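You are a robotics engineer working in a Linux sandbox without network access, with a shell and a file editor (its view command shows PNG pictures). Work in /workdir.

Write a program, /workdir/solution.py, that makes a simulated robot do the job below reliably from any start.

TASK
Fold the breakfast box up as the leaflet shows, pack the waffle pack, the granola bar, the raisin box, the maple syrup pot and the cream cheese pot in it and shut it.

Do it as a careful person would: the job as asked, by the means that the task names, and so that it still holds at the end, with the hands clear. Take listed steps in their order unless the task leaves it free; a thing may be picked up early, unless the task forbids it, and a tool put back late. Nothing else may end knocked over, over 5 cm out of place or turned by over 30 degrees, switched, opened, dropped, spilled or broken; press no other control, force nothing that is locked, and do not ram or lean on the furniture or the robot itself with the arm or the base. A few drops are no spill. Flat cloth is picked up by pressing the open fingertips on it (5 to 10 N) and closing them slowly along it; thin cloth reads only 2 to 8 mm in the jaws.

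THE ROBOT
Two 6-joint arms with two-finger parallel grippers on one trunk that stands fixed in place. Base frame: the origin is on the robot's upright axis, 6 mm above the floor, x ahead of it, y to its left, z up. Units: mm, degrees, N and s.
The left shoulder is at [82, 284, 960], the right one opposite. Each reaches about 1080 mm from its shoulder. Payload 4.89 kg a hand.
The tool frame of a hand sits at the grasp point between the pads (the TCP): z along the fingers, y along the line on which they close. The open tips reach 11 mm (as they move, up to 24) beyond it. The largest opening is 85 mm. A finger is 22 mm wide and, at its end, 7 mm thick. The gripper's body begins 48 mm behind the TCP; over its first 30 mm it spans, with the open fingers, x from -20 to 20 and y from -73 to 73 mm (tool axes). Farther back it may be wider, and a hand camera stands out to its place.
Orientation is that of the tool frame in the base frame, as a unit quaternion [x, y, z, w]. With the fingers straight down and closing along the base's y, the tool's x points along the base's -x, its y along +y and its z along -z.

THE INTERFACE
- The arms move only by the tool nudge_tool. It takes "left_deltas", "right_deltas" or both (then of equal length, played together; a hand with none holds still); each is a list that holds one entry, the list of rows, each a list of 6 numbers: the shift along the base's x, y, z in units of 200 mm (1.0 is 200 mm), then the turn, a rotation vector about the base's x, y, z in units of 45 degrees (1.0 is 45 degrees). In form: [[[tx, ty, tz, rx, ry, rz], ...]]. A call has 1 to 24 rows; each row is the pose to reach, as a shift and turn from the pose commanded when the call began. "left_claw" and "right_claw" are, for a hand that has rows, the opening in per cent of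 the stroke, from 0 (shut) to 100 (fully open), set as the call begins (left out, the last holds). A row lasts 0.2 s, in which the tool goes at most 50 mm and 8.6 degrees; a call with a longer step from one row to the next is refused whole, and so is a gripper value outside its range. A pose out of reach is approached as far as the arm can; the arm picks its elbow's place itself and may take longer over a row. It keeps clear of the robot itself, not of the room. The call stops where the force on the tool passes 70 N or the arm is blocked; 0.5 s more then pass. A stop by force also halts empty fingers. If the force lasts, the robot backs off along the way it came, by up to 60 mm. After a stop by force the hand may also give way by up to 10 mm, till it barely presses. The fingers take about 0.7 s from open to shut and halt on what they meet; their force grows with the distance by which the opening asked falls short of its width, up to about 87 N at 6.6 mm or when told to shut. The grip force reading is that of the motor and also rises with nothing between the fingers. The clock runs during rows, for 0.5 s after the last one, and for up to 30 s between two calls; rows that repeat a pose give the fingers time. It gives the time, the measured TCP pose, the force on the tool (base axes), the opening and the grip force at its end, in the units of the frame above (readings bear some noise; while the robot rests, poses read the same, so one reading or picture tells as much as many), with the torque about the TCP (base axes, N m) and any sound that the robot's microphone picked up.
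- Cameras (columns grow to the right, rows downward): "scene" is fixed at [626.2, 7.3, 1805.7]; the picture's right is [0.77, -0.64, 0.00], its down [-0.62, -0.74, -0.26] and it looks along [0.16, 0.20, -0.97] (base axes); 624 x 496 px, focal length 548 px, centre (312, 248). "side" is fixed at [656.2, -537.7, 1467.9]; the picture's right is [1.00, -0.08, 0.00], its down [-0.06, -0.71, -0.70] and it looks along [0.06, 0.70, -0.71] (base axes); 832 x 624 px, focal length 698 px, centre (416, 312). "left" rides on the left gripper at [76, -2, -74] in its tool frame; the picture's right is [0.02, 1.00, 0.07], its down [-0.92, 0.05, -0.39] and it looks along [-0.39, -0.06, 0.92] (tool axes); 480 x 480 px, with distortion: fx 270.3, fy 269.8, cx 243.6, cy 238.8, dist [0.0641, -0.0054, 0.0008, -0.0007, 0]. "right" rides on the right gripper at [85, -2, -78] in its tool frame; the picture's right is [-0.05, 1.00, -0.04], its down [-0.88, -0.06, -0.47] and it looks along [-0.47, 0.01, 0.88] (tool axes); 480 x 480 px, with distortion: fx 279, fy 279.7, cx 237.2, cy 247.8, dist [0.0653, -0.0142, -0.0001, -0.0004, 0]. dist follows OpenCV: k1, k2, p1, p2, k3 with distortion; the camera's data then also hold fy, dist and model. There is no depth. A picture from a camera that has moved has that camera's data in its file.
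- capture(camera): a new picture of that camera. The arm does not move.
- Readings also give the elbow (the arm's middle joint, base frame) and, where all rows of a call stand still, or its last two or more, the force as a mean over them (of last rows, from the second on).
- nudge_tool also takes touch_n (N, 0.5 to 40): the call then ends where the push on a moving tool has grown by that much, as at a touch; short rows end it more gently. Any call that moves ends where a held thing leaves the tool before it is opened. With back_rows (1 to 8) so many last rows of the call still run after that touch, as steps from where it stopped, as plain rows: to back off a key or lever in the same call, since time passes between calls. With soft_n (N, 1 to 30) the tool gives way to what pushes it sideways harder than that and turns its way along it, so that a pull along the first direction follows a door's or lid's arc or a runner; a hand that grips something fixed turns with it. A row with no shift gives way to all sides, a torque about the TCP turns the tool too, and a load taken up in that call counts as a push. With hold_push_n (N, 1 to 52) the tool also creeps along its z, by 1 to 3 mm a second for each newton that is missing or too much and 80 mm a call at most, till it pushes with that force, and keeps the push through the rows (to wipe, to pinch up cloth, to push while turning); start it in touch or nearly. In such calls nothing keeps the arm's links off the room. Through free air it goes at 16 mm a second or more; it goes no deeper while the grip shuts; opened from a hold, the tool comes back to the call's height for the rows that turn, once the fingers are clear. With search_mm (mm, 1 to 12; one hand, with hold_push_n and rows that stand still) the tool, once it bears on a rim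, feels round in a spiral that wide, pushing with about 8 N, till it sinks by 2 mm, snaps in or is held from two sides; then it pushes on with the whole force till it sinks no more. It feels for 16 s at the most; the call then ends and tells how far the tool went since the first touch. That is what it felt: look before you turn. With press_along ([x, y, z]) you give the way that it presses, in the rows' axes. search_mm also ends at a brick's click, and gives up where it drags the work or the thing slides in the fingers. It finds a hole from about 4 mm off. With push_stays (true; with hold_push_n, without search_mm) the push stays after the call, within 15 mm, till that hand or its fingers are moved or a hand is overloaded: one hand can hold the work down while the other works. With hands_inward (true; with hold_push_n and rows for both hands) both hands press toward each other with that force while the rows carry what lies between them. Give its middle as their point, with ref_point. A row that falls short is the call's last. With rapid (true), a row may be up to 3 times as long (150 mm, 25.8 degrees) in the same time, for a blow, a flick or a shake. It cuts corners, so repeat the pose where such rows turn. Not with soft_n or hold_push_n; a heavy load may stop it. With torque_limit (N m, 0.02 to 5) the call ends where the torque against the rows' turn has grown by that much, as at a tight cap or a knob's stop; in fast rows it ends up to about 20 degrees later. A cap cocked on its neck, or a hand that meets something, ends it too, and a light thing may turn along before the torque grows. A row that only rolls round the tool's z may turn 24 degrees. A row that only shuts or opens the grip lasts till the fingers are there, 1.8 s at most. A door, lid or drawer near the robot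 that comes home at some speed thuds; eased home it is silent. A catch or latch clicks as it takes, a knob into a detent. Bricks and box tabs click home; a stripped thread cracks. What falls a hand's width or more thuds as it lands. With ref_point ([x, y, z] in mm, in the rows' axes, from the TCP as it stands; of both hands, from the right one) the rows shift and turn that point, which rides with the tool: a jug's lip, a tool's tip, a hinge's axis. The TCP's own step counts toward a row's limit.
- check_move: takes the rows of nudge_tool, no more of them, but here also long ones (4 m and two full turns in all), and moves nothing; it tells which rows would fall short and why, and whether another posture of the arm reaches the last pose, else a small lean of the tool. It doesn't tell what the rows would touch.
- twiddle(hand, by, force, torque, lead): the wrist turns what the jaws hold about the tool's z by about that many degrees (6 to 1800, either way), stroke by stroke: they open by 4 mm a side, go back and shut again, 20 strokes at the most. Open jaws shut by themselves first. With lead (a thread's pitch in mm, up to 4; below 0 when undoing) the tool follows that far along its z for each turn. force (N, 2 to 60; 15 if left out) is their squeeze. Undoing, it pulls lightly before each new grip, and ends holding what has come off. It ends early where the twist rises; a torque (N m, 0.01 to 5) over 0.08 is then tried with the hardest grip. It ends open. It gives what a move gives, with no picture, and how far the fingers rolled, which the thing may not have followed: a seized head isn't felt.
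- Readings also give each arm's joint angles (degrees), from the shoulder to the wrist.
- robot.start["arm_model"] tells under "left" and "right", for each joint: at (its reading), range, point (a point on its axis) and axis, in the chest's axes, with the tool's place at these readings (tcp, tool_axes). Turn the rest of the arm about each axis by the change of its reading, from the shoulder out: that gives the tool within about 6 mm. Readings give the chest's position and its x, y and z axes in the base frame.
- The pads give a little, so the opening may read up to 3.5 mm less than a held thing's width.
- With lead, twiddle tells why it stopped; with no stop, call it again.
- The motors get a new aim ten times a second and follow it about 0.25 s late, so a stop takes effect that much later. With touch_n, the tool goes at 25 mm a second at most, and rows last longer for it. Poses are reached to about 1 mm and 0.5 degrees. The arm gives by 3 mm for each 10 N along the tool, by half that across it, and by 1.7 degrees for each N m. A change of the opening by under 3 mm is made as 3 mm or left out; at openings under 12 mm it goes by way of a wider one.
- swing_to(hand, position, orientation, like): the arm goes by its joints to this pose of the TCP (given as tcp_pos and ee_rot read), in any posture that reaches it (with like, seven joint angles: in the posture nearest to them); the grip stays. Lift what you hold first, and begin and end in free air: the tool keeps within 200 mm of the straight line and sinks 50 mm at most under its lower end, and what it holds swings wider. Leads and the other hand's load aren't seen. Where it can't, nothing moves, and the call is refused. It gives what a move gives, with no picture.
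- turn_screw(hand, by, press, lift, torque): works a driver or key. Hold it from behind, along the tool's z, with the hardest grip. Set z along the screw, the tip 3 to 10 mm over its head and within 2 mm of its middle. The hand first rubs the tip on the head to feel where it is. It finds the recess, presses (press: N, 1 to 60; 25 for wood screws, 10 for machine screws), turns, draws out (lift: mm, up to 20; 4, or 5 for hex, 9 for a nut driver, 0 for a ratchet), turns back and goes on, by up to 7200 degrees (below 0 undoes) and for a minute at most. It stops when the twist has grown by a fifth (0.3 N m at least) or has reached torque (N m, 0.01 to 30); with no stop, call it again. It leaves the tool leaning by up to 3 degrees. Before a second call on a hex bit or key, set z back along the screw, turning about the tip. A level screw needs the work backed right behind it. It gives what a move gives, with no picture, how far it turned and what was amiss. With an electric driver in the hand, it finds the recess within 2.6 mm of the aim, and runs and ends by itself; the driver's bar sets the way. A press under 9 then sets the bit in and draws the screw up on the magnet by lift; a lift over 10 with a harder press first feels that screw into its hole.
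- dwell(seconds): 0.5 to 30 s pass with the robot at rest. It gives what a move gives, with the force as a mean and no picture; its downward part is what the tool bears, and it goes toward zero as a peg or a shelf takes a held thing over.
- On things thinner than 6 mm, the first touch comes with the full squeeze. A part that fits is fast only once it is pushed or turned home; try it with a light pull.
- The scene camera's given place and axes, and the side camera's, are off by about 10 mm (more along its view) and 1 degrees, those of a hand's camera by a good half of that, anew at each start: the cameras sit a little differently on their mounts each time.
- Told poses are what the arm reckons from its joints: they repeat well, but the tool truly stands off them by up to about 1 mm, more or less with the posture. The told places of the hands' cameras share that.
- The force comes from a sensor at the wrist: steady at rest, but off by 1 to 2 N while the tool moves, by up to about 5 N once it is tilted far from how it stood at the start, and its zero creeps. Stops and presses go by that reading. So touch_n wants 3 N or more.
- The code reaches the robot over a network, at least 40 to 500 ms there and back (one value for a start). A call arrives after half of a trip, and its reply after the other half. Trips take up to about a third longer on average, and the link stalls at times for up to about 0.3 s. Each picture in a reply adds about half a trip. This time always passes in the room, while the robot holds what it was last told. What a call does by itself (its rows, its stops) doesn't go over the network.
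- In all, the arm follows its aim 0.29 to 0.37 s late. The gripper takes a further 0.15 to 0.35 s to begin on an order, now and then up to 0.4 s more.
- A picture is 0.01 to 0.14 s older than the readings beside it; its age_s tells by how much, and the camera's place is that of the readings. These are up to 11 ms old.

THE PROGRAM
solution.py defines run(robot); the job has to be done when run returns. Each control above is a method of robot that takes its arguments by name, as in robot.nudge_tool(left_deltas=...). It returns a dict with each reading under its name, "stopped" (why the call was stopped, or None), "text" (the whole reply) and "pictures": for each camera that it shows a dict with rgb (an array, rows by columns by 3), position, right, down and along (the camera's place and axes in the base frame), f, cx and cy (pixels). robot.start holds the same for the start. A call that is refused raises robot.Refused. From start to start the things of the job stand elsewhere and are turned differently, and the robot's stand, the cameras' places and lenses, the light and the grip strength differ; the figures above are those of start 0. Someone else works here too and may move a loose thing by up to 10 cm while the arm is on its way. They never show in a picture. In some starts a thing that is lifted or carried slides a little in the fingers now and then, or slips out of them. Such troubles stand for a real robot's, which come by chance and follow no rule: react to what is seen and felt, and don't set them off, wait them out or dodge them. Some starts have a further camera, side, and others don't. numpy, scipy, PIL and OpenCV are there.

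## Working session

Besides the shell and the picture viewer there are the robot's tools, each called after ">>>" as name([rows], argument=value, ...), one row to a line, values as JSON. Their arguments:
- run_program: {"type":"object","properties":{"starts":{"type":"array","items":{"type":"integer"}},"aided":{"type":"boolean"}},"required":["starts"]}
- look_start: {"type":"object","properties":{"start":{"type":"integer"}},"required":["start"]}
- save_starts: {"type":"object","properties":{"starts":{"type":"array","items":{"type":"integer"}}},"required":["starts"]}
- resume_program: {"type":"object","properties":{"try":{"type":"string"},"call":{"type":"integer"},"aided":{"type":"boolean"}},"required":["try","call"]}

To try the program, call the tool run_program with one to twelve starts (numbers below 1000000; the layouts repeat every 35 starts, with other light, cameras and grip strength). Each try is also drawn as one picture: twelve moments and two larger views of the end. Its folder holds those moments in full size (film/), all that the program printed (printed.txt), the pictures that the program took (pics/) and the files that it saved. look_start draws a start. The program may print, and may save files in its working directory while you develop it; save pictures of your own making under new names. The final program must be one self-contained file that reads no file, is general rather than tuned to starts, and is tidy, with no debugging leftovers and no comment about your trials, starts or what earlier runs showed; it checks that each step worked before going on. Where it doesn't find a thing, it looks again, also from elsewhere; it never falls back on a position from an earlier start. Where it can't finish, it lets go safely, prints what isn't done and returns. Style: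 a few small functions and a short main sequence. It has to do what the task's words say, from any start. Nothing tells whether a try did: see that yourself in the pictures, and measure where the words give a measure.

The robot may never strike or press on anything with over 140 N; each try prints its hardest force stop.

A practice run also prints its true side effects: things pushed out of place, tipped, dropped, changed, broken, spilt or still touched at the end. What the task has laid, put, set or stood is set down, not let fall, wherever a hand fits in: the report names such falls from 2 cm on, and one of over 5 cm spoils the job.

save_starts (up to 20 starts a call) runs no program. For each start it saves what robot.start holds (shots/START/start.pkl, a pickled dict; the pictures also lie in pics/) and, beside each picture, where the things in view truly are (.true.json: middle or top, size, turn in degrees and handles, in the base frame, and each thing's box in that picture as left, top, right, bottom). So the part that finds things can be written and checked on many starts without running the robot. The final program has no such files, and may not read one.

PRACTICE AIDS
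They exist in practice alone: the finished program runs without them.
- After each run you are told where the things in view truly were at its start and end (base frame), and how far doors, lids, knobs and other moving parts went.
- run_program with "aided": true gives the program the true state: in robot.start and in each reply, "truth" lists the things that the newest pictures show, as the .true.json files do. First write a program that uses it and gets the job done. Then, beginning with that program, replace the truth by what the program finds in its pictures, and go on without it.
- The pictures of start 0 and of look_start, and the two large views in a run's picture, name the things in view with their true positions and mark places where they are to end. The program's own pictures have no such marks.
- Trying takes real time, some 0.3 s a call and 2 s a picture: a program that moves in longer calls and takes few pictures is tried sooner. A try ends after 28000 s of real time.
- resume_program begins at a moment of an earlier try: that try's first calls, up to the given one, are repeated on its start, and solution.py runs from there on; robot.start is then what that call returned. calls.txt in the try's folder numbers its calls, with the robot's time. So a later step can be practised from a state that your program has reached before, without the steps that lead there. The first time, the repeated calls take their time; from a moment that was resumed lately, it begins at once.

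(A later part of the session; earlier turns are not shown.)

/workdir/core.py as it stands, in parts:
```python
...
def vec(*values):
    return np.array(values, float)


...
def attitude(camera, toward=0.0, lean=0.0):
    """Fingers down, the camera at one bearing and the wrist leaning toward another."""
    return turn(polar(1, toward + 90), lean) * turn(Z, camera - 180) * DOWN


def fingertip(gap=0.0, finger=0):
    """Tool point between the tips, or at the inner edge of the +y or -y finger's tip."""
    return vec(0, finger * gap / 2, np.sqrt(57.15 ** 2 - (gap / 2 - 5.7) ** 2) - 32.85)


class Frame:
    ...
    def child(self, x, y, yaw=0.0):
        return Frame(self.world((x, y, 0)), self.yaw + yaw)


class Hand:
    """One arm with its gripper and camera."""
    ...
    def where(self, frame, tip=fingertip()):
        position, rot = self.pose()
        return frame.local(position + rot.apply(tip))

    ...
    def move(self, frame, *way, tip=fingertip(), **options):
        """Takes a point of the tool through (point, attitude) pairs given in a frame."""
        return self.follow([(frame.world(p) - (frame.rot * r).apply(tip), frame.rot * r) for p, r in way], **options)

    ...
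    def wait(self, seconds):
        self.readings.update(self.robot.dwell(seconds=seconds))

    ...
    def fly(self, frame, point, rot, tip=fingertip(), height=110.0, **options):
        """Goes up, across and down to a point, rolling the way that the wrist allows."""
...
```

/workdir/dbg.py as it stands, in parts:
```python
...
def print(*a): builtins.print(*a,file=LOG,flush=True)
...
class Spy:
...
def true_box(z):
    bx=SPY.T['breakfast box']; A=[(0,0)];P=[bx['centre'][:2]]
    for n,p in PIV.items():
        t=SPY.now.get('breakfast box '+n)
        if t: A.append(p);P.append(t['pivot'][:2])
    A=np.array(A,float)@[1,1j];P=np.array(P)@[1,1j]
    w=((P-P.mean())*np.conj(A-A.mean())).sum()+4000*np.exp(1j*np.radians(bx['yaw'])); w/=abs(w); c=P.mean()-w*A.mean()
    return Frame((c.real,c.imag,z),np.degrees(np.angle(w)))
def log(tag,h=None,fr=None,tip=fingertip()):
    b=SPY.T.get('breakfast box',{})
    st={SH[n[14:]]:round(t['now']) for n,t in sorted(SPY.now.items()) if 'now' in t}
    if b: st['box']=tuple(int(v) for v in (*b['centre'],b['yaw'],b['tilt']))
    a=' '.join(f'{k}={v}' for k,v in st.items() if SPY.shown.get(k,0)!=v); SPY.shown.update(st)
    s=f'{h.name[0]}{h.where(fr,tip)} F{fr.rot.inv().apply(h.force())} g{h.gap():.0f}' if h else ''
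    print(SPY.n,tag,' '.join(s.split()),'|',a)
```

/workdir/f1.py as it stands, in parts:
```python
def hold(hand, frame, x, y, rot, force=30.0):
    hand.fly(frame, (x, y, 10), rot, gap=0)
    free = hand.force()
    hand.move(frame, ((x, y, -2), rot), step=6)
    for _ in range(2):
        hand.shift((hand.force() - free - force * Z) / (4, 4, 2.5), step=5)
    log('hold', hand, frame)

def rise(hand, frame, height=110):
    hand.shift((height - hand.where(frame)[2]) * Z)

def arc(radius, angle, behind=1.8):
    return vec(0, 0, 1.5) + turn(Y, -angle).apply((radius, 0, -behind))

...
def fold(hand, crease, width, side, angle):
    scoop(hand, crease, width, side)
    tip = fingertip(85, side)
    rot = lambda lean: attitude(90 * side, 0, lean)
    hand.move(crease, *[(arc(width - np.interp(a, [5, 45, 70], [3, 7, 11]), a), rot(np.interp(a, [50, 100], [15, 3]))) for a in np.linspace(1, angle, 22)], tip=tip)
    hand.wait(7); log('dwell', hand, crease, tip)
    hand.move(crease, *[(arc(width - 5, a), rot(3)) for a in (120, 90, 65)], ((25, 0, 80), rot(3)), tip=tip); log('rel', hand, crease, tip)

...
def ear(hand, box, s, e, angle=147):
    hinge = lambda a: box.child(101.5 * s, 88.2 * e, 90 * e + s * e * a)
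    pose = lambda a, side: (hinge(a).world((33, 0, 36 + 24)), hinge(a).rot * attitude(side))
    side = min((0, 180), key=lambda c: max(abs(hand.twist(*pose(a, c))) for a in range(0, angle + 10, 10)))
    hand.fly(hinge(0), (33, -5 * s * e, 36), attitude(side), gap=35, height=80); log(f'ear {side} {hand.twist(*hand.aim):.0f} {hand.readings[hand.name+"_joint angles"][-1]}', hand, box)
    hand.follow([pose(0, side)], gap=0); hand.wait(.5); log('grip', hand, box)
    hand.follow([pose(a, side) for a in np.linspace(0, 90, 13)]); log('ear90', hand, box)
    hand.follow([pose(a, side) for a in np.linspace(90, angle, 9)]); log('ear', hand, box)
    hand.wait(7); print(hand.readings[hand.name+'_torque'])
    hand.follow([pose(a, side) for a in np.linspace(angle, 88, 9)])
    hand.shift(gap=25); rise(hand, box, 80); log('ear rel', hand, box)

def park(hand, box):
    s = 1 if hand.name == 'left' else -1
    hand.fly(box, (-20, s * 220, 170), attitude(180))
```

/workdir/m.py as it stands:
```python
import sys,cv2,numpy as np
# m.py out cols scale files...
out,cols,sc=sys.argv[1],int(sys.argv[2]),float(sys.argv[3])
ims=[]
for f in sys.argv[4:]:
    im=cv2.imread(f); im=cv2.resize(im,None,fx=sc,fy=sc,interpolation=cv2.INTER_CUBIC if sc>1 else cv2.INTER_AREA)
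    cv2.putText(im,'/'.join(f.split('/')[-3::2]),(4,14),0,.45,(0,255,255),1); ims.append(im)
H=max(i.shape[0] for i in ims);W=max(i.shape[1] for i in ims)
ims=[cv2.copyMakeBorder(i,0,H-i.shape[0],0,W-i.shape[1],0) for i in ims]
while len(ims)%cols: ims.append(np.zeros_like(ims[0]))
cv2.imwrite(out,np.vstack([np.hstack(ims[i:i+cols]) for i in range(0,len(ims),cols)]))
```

>>> resume_program(try="015_start0", call=85, aided=true)

```text
start 0: the program ran to its end; ended at 260 s after 30 calls; force stops 0; side effects: bb box is still touched; picture: runs/016_start0/film.png
truly, at the start (base frame, mm): breakfast box middle [710.0, 246.0, 736.0], turned 6.0 degrees; waffle pack middle [809.0, -193.0, 744.0], turned 14.0 degrees; breakfast box inside top [709.0, 248.0, 737.0], turned 6.0 degrees; granola bar middle [861.0, -39.0, 743.0], turned 70.0 degrees; raisin box middle [667.0, -111.0, 744.0], turned 52.0 degrees; maple syrup pot middle [768.0, -60.0, 743.0], turned -18.0 degrees; cream cheese pot middle [1035.0, 48.0, 743.0], turned -37.0 degrees; breakfast box back wall middle [698.0, 364.0, 736.0], turned to -0.0 degrees (shut 90.0, open 0.0); breakfast box lid middle [687.0, 477.0, 736.0], turned to 0.0 degrees (shut 90.0, open 0.0); breakfast box left back ear middle [571.0, 351.0, 736.0], turned to 0.0 degrees (shut 90.0, open 0.0); breakfast box left lid wing middle [570.0, 469.0, 736.0], turned to 0.0 degrees (shut 90.0, open 0.0); breakfast box right back ear middle [826.0, 376.0, 736.0], turned to 0.0 degrees (shut 90.0, open 0.0); breakfast box right lid wing middle [804.0, 491.0, 736.0], turned to 0.0 degrees (shut 90.0, open 0.0); breakfast box left side middle [582.0, 234.0, 736.0], turned to 0.0 degrees (shut 90.0, open 0.0);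 breakfast box lid flap middle [677.0, 585.0, 736.0], turned to 0.0 degrees (shut 90.0, open 0.0); breakfast box right side middle [837.0, 259.0, 736.0], turned to 0.0 degrees (shut 90.0, open 0.0)
truly, at the end (base frame, mm): breakfast box middle [640.0, 247.0, 736.0], turned 3.0 degrees; waffle pack middle [809.0, -193.0, 744.0], turned 14.0 degrees; breakfast box inside top [640.0, 249.0, 737.0], turned 3.0 degrees; granola bar middle [861.0, -39.0, 743.0], turned 70.0 degrees; raisin box middle [667.0, -111.0, 744.0], turned 52.0 degrees; maple syrup pot middle [768.0, -60.0, 743.0], turned -18.0 degrees; cream cheese pot middle [1035.0, 48.0, 743.0], turned -37.0 degrees; breakfast box right back ear middle [713.0, 341.0, 767.0], turned to 86.9 degrees (shut 90.0, open 0.0); breakfast box inner wall middle [647.0, 128.0, 810.0], turned to 15.3 degrees (shut 90.0, open 0.0); breakfast box right side middle [747.0, 253.0, 762.0], turned to 79.2 degrees (shut 90.0, open 0.0); breakfast box back wall middle [634.0, 365.0, 736.0], turned to 0.0 degrees (shut 90.0, open 0.0); breakfast box wall top middle [647.0, 123.0, 781.0], turned to 34.6 degrees (shut 90.0, open 0.0); breakfast box left front ear middle [568.0, 154.0, 767.0], turned to 86.9 degrees (shut 90.0, open 0.0); breakfast box front wall middle [646.0, 139.0, 757.0], turned to 52.2 degrees (shut 90.0, open 0.0); breakfast box left back ear middle [558.0, 333.0, 767.0], turned to 86.9 degrees (shut 90.0, open 0.0); breakfast box right front ear middle [723.0, 162.0, 767.0], turned to 86.9 degrees (shut 90.0, open 0.0)
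truly, parts that move: breakfast box back wall turns from 90 (shut) to 0 (open) degrees: -0 at the start, -0 to -0 on the way, 0 at the end; breakfast box lid turns from 90 (shut) to 0 (open) degrees: 0 at the start, 0 to 0 on the way, -0 at the end; breakfast box left back ear turns from 90 (shut) to 0 (open) degrees: 0 at the start, -1.3 to 147 on the way, 86.9 at the end; breakfast box left lid wing turns from 90 (shut) to 0 (open) degrees: 0 at the start, 0 to 0 on the way, 0 at the end; breakfast box right back ear turns from 90 (shut) to 0 (open) degrees: 0 at the start, -0.1 to 147.1 on the way, 86.9 at the end; breakfast box right lid wing turns from 90 (shut) to 0 (open) degrees: 0 at the start, 0 to 0 on the way, 0 at the end; breakfast box left side turns from 90 (shut) to 0 (open) degrees: 0 at the start, 0 to 135.2 on the way, 83.2 at the end; breakfast box lid flap turns from 90 (shut) to 0 (open) degrees: 0 at the start, 0 to 0 on the way, 0 at the end
```

```bash
cd /workdir && ./lg; python3 m.py v/a.png 3 0.7 $(ls $(ls -d runs/*|tail -1)/pics/*side.png | tail -3)
```

```text
6 hold l[32.6 29.8 2.9] F[-5.5 0.1 47.3] g0 | lbe=87 lfe=87 LS=80 rbe=87 rfe=87 RS=79 box=(640, 247, 736, 3, 0)
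7 beside r[-135.5 -181.1 -22.8] F[1.2 0.4 0.1] g0 | 
8 under r[ -88.7 -181. -23.1] F[-2. 0.3 -0.7] g0 | FW=3 WT=1
9 35 r[ -88.3 -174.4 40.1] F[ 0.8 -0. -2.2] g0 | FW=32 IW=6 WT=7
11 75 r[ -88.3 -120.7 87.2] F[ 0.9 -1.5 -1.3] g0 | FW=72 WT=6
12 rel r[ -88.1 -189.6 30.7] F[1.4 0.1 0.5] g0 | FW=33 IW=1 WT=1
13 behind r[ -25.3 -206. 45.6] F[ 1.4 0.2 -0.7] g42 | 
14 90 r[-25.5 -97.7 90.2] F[ 1.8 -0.8 0.1] g42 | FW=89 IW=4 lfe=89 rfe=89 WT=5
15 roll r[-25.2 -76.9 89.8] F[ 2.2 -2.8 1.6] g42 | FW=93 IW=10 lfe=107 rfe=106 WT=12
16 roll r[-24.9 -59.5 79. ] F[ 1.2 -1.2 4.9] g43 | FW=94 IW=13 lfe=111 rfe=110 WT=29
17 roll r[-24.5 -51. 62. ] F[0.6 1.1 8.1] g43 | FW=93 lfe=107 rfe=107 RS=80 WT=53
19 down r[-24.4 -51.9 51. ] F[0.3 0.4 8.9] g44 | FW=92 IW=12 LS=82 RS=82 WT=61
20 down r[-23.8 -53.9 42.3] F[-0.5 -4.4 12.1] g44 | IW=9 WT=60
21 down r[-23.7 -53.5 38.1] F[-3.2 -5.1 29.4] g45 | IW=14
22 pinch r[-23.6 -80.1 32.6] F[ 0.4 -10. 18.8] g36 | IW=31 LS=83 rfe=108 RS=83 WT=56
23 pinch r[-23.7 -81.6 32.6] F[-0.5 -5.8 19.1] g34 | rfe=107 RS=84 WT=57
24 pinch r[-23.4 -82.6 32.5] F[ 4.2 1.7 16.3] g34 | FW=91 lfe=106 rfe=106 WT=58
25 pinch r[-23.5 -84.9 32.5] F[ 4.5 3.8 16.2] g34 | FW=88 IW=32 lfe=103 rfe=103 RS=83 WT=60
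26 pinch r[-23.7 -85.5 32.5] F[ 4.2 2.1 16.4] g34 | lfe=102 rfe=102 RS=84 WT=61
27 pinch r[-23.6 -86.1 32.3] F[ 4. 0.8 16.1] g34 | FW=87 IW=31 lfe=101 rfe=101 WT=62
   ! 28 stopped in row 1 (right hand): the held thing left the tool; the commanded pose is now the measured one
29 free r[-23. -85.3 109.5] F[0.5 0.5 0.2] g34 | FW=52 IW=15 lfe=87 rfe=87 RS=79 WT=35
```

View /workdir/v/a.png

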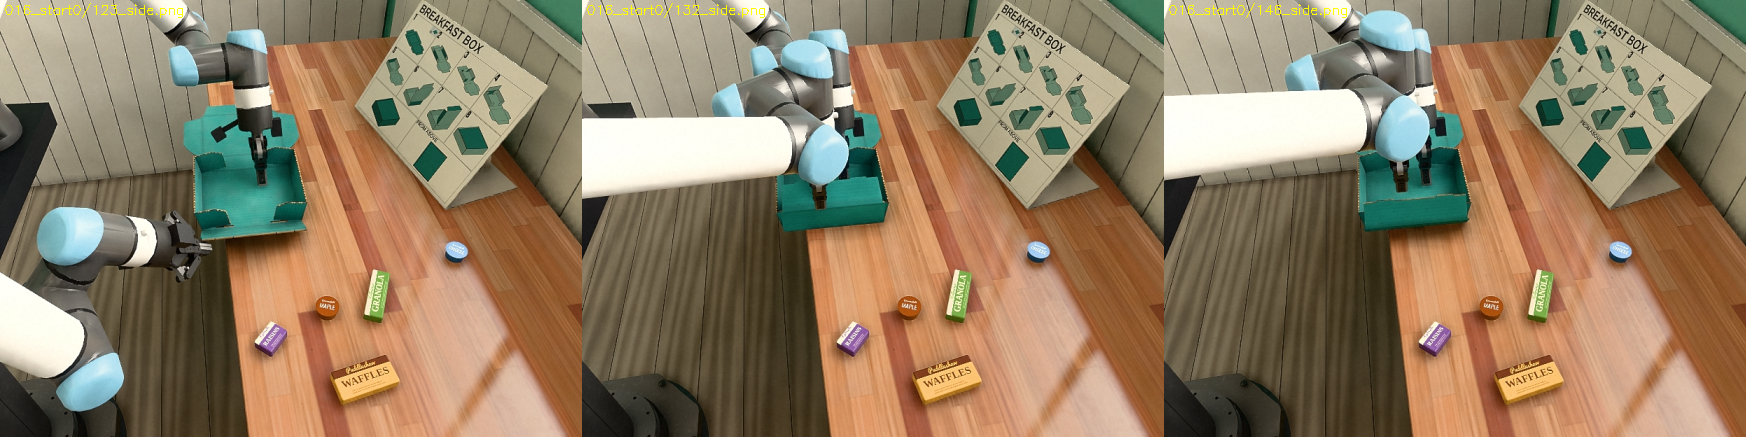

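```bash
cd /workdir && cat > g3.py <<'E'
def run(robot):
    robot=Spy(robot); rd=dict(robot.start); L,R=Hand(robot,'left',rd),Hand(robot,'right',rd)
    z=734.1; R.wait(.5); box=true_box(z)
    hand=L; crease=box.child(101.5,40,0); width=53; side=1
    tip = fingertip(85, side)
    rot = lambda lean: attitude(90 * side, 0, lean)
    hand.move(crease, *[(arc(width - np.interp(a, [5, 45, 70], [3, 7, 11]), a), rot(np.interp(a, [50, 100], [15, 3]))) for a in np.linspace(1, 141, 22)], tip=tip)
    for a in (146,151,156,161,166):
        hand.move(crease,*[(arc(42,t),rot(3)) for t in np.linspace(75 if a>146 else 141,a,8)],tip=tip); log(f'{a}',hand,crease,tip)
        hand.wait(7); log('  dwell',hand,crease,tip)
        hand.move(crease,*[(arc(42,t),rot(3)) for t in np.linspace(a,70,5)],tip=tip); log('  rel')
    rise(L,box); rise(R,box)
E
cat core.py dbg.py f1.py f2.py g3.py > solution.py
```

```text
(no output)
```

>>> resume_program(try="015_start0", call=40, aided=true)

```text
start 0: the program ran to its end; ended at 154 s after 19 calls; force stops 0; side effects: none; picture: runs/017_start0/film.png
truly, at the start (base frame, mm): breakfast box middle [710.0, 246.0, 736.0], turned 6.0 degrees; waffle pack middle [809.0, -193.0, 744.0], turned 14.0 degrees; breakfast box inside top [709.0, 248.0, 737.0], turned 6.0 degrees; granola bar middle [861.0, -39.0, 743.0], turned 70.0 degrees; raisin box middle [667.0, -111.0, 744.0], turned 52.0 degrees; maple syrup pot middle [768.0, -60.0, 743.0], turned -18.0 degrees; cream cheese pot middle [1035.0, 48.0, 743.0], turned -37.0 degrees; breakfast box back wall middle [698.0, 364.0, 736.0], turned to -0.0 degrees (shut 90.0, open 0.0); breakfast box lid middle [687.0, 477.0, 736.0], turned to 0.0 degrees (shut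 90.0, open 0.0); breakfast box left back ear middle [571.0, 351.0, 736.0], turned to 0.0 degrees (shut 90.0, open 0.0); breakfast box left lid wing middle [570.0, 469.0, 736.0], turned to 0.0 degrees (shut 90.0, open 0.0); breakfast box right back ear middle [826.0, 376.0, 736.0], turned to 0.0 degrees (shut 90.0, open 0.0); breakfast box right lid wing middle [804.0, 491.0, 736.0], turned to 0.0 degrees (shut 90.0, open 0.0); breakfast box left side middle [582.0, 234.0, 736.0], turned to 0.0 degrees (shut 90.0, open 0.0); breakfast box lid flap middle [677.0, 585.0, 736.0], turned to 0.0 degrees (shut 90.0, open 0.0); breakfast box right side middle [837.0, 259.0, 736.0], turned to 0.0 degrees (shut 90.0, open 0.0)
truly, at the end (base frame, mm): breakfast box middle [639.0, 247.0, 736.0], turned 3.0 degrees; waffle pack middle [809.0, -193.0, 744.0], turned 14.0 degrees; breakfast box inside top [639.0, 248.0, 737.0], turned 3.0 degrees; granola bar middle [861.0, -39.0, 743.0], turned 70.0 degrees; raisin box middle [667.0, -111.0, 744.0], turned 52.0 degrees; maple syrup pot middle [768.0, -60.0, 743.0], turned -18.0 degrees; cream cheese pot middle [1035.0, 48.0, 743.0], turned -37.0 degrees; breakfast box right side middle [739.0, 253.0, 762.0], turned to 94.0 degrees (shut 90.0, open 0.0); breakfast box left side middle [533.0, 240.0, 762.0], turned to 79.4 degrees (shut 90.0, open 0.0); breakfast box right back ear middle [750.0, 365.0, 763.0], turned to -37.3 degrees (shut 90.0, open 0.0); breakfast box front wall middle [647.0, 129.0, 736.0], turned to 0.0 degrees (shut 90.0, open 0.0); breakfast box left front ear middle [540.0, 123.0, 762.0], turned to -1.3 degrees (shut 90.0, open 0.0); breakfast box wall top middle [648.0, 99.0, 736.0], turned to 0.0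 degrees (shut 90.0, open 0.0); breakfast box back wall middle [632.0, 365.0, 736.0], turned to 0.0 degrees (shut 90.0, open 0.0); breakfast box left back ear middle [525.0, 358.0, 762.0], turned to -1.3 degrees (shut 90.0, open 0.0); breakfast box right front ear middle [763.0, 143.0, 763.0], turned to -37.3 degrees (shut 90.0, open 0.0)
truly, parts that move: breakfast box back wall turns from 90 (shut) to 0 (open) degrees: -0 at the start, -0 to -0 on the way, 0 at the end; breakfast box lid turns from 90 (shut) to 0 (open) degrees: 0 at the start, 0 to 0 on the way, 0 at the end; breakfast box left back ear turns from 90 (shut) to 0 (open) degrees: 0 at the start, -1.3 to 0 on the way, -1.3 at the end; breakfast box left lid wing turns from 90 (shut) to 0 (open) degrees: 0 at the start, 0 to 0 on the way, 0 at the end; breakfast box right back ear turns from 90 (shut) to 0 (open) degrees: 0 at the start, -68.2 to 0.1 on the way, -37.3 at the end; breakfast box right lid wing turns from 90 (shut) to 0 (open) degrees: 0 at the start, 0 to 0 on the way, 0 at the end; breakfast box left side turns from 90 (shut) to 0 (open) degrees: 0 at the start, 0 to 135.2 on the way, 79.4 at the end; breakfast box lid flap turns from 90 (shut) to 0 (open) degrees: 0 at the start, 0 to 0 on the way, 0 at the end
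```

```bash
cd /workdir && ./lg
```

```text
3 146 l[-31.9 0.1 31.1] F[2.3 0.9 7. ] g86 | lfe=-1 LS=79 rbe=-5 rfe=-5 RS=137 box=(640, 247, 736, 3, 0)
4   dwell l[-32.1 0. 30.7] F[2. 0.9 6.7] g85 | rbe=-6 rfe=-6 RS=138
5   rel  | rbe=-1 rfe=-1 RS=82
6 151 l[-32.2 0.5 28.6] F[ 8.4 -0.7 6.8] g85 | lbe=-1 rbe=-8 rfe=-8 RS=140
7   dwell l[-33.4 0.5 27.3] F[5.5 1. 6.6] g85 | rbe=-16 rfe=-16 RS=142
8   rel  | rbe=-4 rfe=-4 RS=85
9 156 l[-34. 0.2 26.6] F[ 9. -1.2 9.5] g86 | rbe=-17 rfe=-17 RS=143
10   dwell l[-35.7 0.6 25.1] F[ 6.5 -0.7 7.8] g85 | rbe=-28 rfe=-28 RS=146 box=(639, 247, 736, 3, 0)
11   rel  | rbe=-12 rfe=-12 RS=87
12 161 l[-35.6 0. 24.8] F[ 6.4 -1.3 13.6] g86 | rbe=-26 rfe=-26 RS=146
13   dwell l[-37.5 0. 21.6] F[ 3.2 -0.7 9.4] g86 | rbe=-46 rfe=-46 RS=151
14   rel  | rbe=-22 rfe=-22 RS=90
15 166 l[-36.7 0.4 22. ] F[ 5.7 -0.1 14.4] g86 | rbe=-40 rfe=-40 RS=150
16   dwell l[-38.9 0.3 17.5] F[ 2.9 -0.2 8. ] g86 | rbe=-68 rfe=-68 RS=158
17   rel  | rbe=-37 rfe=-37 RS=94
```

```bash
cd /workdir && ls runs/016_start0/film/ && python3 -c "
import cv2,glob
for f in sorted(glob.glob('runs/016_start0/film/*')): print(f,cv2.imread(f).shape)" | tail -3
```

```text
00_0s.png
01_17s.png
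02_40s.png
03_53s.png
04_75s.png
05_97s.png
06_117s.png
07_143s.png
08_173s.png
09_193s.png
10_232s.png
11_260s.png
runs/016_start0/film/09_193s.png (400, 640, 3)
runs/016_start0/film/10_232s.png (400, 640, 3)
runs/016_start0/film/11_260s.png (400, 640, 3)
```

View /workdir/runs/016_start0/film.png

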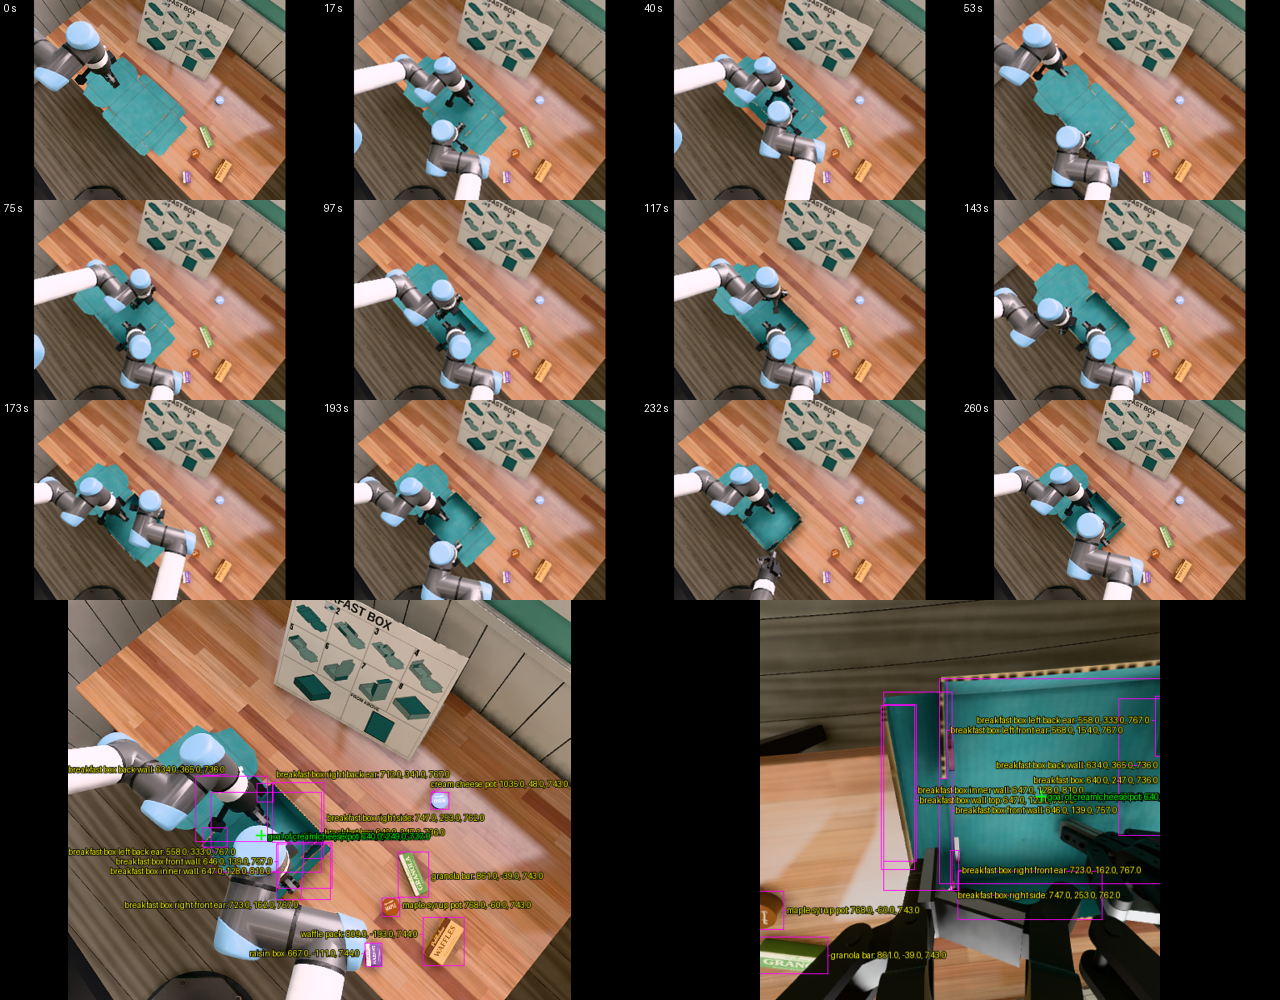

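```bash
cd /workdir && cat > g3.py <<'E'
def run(robot):
    robot=Spy(robot); rd=dict(robot.start); L,R=Hand(robot,'left',rd),Hand(robot,'right',rd)
    z=734.1; R.wait(.5); box=true_box(z); hand=R
    crease = box.child(0, -91.5, -90)
    spot = lambda a, r, n, y: arc(r, a, n) + y * Y
    y=-25
    rot = lambda lean: attitude(-90, 0, lean)
    hand.move(crease, ((115, y, 45), rot(25))); log('behind', hand, box)
    hand.move(crease, *[(spot(a, 88, 6, y), rot(25 - (a-30) * .2)) for a in np.linspace(30, 90, 10)]); log('90', hand, box)
    top = lambda a, r, n: arc(r, a, n) + vec(-1, y, 53)
    for a0 in (90, 110, 130,150):
        hand.move(crease, *[(top(a, 35, np.interp(a, [90, 180], [6, 3])), rot(13 - (a - 90) / 7)) for a in np.linspace(a0 + 5, a0 + 20, 4)]); log('roll', hand, box)
    robot.capture(camera='right')
    for u,zz in ((33,60),(31,56),(29,52),(28,48),(27,44),(25,40),(23,36)):
        hand.move(crease, ((-u, y, zz), rot(0)), step=2); log('down', hand, box)
        hand.wait(3); log('  w', hand, box)
    robot.capture(camera='right');robot.capture(camera='left')
E
cat core.py dbg.py f1.py f2.py g3.py > solution.py; sed -n '96,99p' runs/016_start0/calls.txt
```

```text
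96 231.6 s nudge_tool
97 233.1 s nudge_tool
98 234.9 s nudge_tool
99 237.8 s nudge_tool
```

>>> resume_program(try="016_start0", call=97, aided=true)

```text
start 0: the program ran to its end; ended at 282 s after 24 calls; force stops 0; side effects: bb box is still touched; bb box inner is still touched; bb box right back ear is still touched; picture: runs/018_start0/film.png
truly, at the start (base frame, mm): breakfast box middle [710.0, 246.0, 736.0], turned 6.0 degrees; waffle pack middle [809.0, -193.0, 744.0], turned 14.0 degrees; breakfast box inside top [709.0, 248.0, 737.0], turned 6.0 degrees; granola bar middle [861.0, -39.0, 743.0], turned 70.0 degrees; raisin box middle [667.0, -111.0, 744.0], turned 52.0 degrees; maple syrup pot middle [768.0, -60.0, 743.0], turned -18.0 degrees; cream cheese pot middle [1035.0, 48.0, 743.0], turned -37.0 degrees; breakfast box back wall middle [698.0, 364.0, 736.0], turned to -0.0 degrees (shut 90.0, open 0.0); breakfast box lid middle [687.0, 477.0, 736.0], turned to 0.0 degrees (shut 90.0, open 0.0); breakfast box left back ear middle [571.0, 351.0, 736.0], turned to 0.0 degrees (shut 90.0, open 0.0); breakfast box left lid wing middle [570.0, 469.0, 736.0], turned to 0.0 degrees (shut 90.0, open 0.0); breakfast box right back ear middle [826.0, 376.0, 736.0], turned to 0.0 degrees (shut 90.0, open 0.0); breakfast box right lid wing middle [804.0, 491.0, 736.0], turned to 0.0 degrees (shut 90.0, open 0.0); breakfast box left side middle [582.0, 234.0, 736.0], turned to 0.0 degrees (shut 90.0, open 0.0); breakfast box lid flap middle [677.0, 585.0, 736.0], turned to 0.0 degrees (shut 90.0, open 0.0); breakfast box right side middle [837.0, 259.0, 736.0], turned to 0.0 degrees (shut 90.0, open 0.0)
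truly, at the end (base frame, mm): breakfast box middle [640.0, 246.0, 736.0], turned 3.0 degrees; waffle pack middle [809.0, -193.0, 744.0], turned 14.0 degrees; breakfast box inside top [640.0, 248.0, 737.0], turned 3.0 degrees; granola bar middle [861.0, -39.0, 743.0], turned 70.0 degrees; raisin box middle [667.0, -111.0, 744.0], turned 52.0 degrees; maple syrup pot middle [768.0, -60.0, 743.0], turned -18.0 degrees; cream cheese pot middle [1035.0, 48.0, 743.0], turned -37.0 degrees; breakfast box inner wall middle [644.0, 185.0, 789.0], turned to 10.3 degrees (shut 90.0, open 0.0); breakfast box wall top middle [645.0, 155.0, 789.0], turned to 84.7 degrees (shut 90.0, open 0.0); breakfast box front wall middle [645.0, 153.0, 762.0], turned to 86.5 degrees (shut 90.0, open 0.0); breakfast box right back ear middle [708.0, 340.0, 763.0], turned to 86.5 degrees (shut 90.0, open 0.0); breakfast box left front ear middle [567.0, 170.0, 763.0], turned to 123.8 degrees (shut 90.0, open 0.0); breakfast box right side middle [743.0, 252.0, 762.0], turned to 88.3 degrees (shut 90.0, open 0.0); breakfast box back wall middle [634.0, 365.0, 736.0], turned to 0.0 degrees (shut 90.0, open 0.0); breakfast box left side middle [538.0, 241.0, 762.0], turned to 88.4 degrees (shut 90.0, open 0.0); breakfast box right front ear middle [722.0, 179.0, 763.0], turned to 123.0 degrees (shut 90.0, open 0.0)
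truly, parts that move: breakfast box back wall turns from 90 (shut) to 0 (open) degrees: -0 at the start, -0 to -0 on the way, 0 at the end; breakfast box lid turns from 90 (shut) to 0 (open) degrees: 0 at the start, 0 to 0 on the way, 0 at the end; breakfast box left back ear turns from 90 (shut) to 0 (open) degrees: 0 at the start, 0 to 86.9 on the way, 86.9 at the end; breakfast box left lid wing turns from 90 (shut) to 0 (open) degrees: 0 at the start, 0 to 0 on the way, 0 at the end; breakfast box right back ear turns from 90 (shut) to 0 (open) degrees: 0 at the start, 0 to 86.9 on the way, 86.5 at the end; breakfast box right lid wing turns from 90 (shut) to 0 (open) degrees: 0 at the start, 0 to 0 on the way, 0 at the end; breakfast box left side turns from 90 (shut) to 0 (open) degrees: 0 at the start, 0 to 88.4 on the way, 88.4 at the end; breakfast box lid flap turns from 90 (shut) to 0 (open) degrees: 0 at the start, 0 to 0 on the way, 0 at the end
```

```bash
cd /workdir && cat > lp <<'E'
#!/bin/bash
# lp n cols scale : montage of the last n pictures of the last run
cd /workdir; python3 m.py v/a.png $2 $3 $(ls $(ls -d runs/*|tail -1)/pics/*.png | tail -$1)
E
chmod +x lp; ./lg; ./lp 3 3 1
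```

```text
2 behind r[ -25.5 -207.1 45.2] F[ 0.7 0.5 -0.8] g0 | FW=33 IW=1 lbe=87 lfe=87 rbe=87 rfe=87 RS=79 WT=1 box=(640, 247, 736, 3, 0)
3 90 r[-25.5 -98.3 89.3] F[ 1.2 -1.3 -0.7] g0 | FW=88 IW=4 lfe=89 rfe=89 WT=5
4 roll r[-25.1 -85. 88.9] F[-0.1 -2.8 0.4] g0 | FW=93 IW=8 lfe=106 rfe=105 WT=9
5 roll r[-25.1 -73.1 85.3] F[ 0.4 -3.4 2. ] g0 | FW=95 IW=13 lfe=124 rfe=124 RS=78 WT=17
6 roll r[-25.2 -62.9 77.5] F[ 0.6 -2.3 5.2] g0 | FW=96 lfe=126 rfe=129 RS=77 WT=33
7 roll r[-25.1 -56.7 67.7] F[ 0.3 -1.2 7. ] g0 | lfe=120 LS=75 RS=76 WT=52
9 down r[-24.9 -56.7 66.2] F[-0.5 2.3 10.7] g0 | lfe=121 LS=76 WT=55
10   w r[-24.9 -56.7 65.8] F[0.1 2.5 9.9] g0 | FW=95 lfe=122 RS=77 WT=56
11 down r[-25.1 -57.1 64.1] F[-0.7 4.4 13.4] g0 | FW=94 LS=78 RS=78 WT=61
12   w r[-25. -57.7 63.4] F[-0.6 3.8 12.3] g0 | lfe=123 WT=62
13 down r[-24.7 -59. 62. ] F[ 1.2 5.6 16.2] g0 | FW=92 LS=80 rfe=122 RS=80 WT=67
14   w r[-25. -59.4 61.4] F[ 1.1 4.8 15.2] g0 | FW=91 rfe=123 RS=81 WT=69
15 down r[-25. -59. 60.4] F[ 0.2 7. 20.4] g0 | lfe=124 LS=81 rfe=124 RS=82 WT=70
16   w r[-24.7 -59.4 59.5] F[ 0.3 6.5 19.2] g0 | IW=12 lfe=126 LS=83 rfe=125 RS=83 WT=72
17 down r[-24.8 -59. 58.6] F[-1. 10. 25.1] g0 | lfe=127 LS=84 rfe=126 RS=84 WT=74
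18   w r[-25. -60.4 56.7] F[-0.8 7. 21.8] g0 | FW=90 IW=11 lfe=126 LS=87 RS=87 WT=80
19 down r[-24.9 -60.8 56.5] F[-1.8 8.6 27.9] g0 | FW=89 LS=88 rfe=125 RS=88 WT=81
20   w r[-24.7 -61.6 56.1] F[-2.4 6.3 27.9] g0 | FW=88 WT=82
21 down r[-24.6 -62. 55.9] F[-3.7 10.9 35.2] g0 | lfe=125 rfe=124 WT=83
22   w r[-24.7 -63.2 55.9] F[-3.8 7.9 35.4] g0 | FW=87 IW=10 lfe=124 rbe=86 rfe=123 WT=84
```

View /workdir/v/a.png

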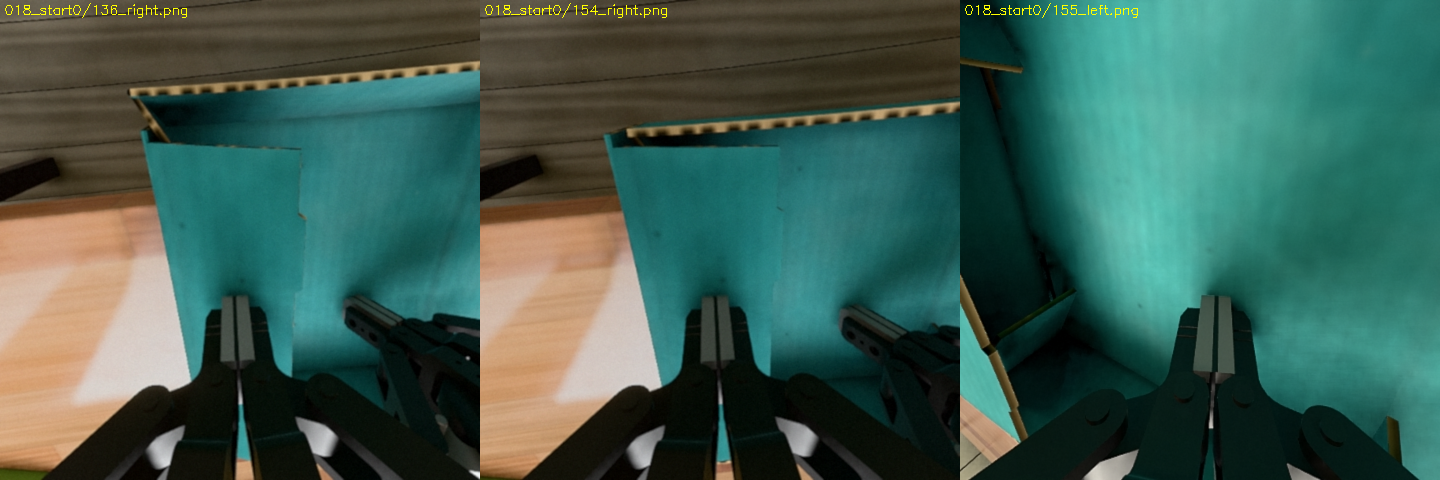

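```bash
cd /workdir
python3 - <<'E'
s=open('f1.py').read()
a=s.index("    hand.wait(7); log('dwell'"); b=s.index("    hand.move(crease, *[(arc(width - 5, a)")
s=s[:a]+'''    asked = angle
    for _ in range(5):
        x, _, z = hand.where(crease, tip)
        asked += angle - np.degrees(np.arctan2(z - 1.5, x))
        hand.move(crease, (arc(width - 11, min(asked, angle + 16)), rot(3)), tip=tip)
        hand.wait(2); log('dwell', hand, crease, tip)
'''+s[b:]
s=s.replace("(33, -5 * s * e, 36), attitude(side), gap=35","(33, -8 * s * e, 36), attitude(side), gap=50")
s=s.replace("""    hand.fly(frame, (x, y, 10), rot, gap=0)
""","""    hand.fly(frame, (x, y, 12), rot, gap=0)
""")
open('f1.py','w').write(s)
E
cat > g1.py <<'E'
def run(robot):
    robot=Spy(robot); rd=dict(robot.start); L,R=Hand(robot,'left',rd),Hand(robot,'right',rd)
    z=SPY.T['breakfast box']['centre'][2]-1.5; box=true_box(z)
    park(R,box)
    hold(L,box,55,0,attitude(180,90,25)); print(z, L.where(box)[2]); z+=L.where(box)[2]-3.2; box=true_box(z)
    fold(R,box.child(-101.5,-50,180),53,1,150)
    park(L,box)
E
cat core.py dbg.py f1.py g1.py > solution.py
```

```text
(no output)
```

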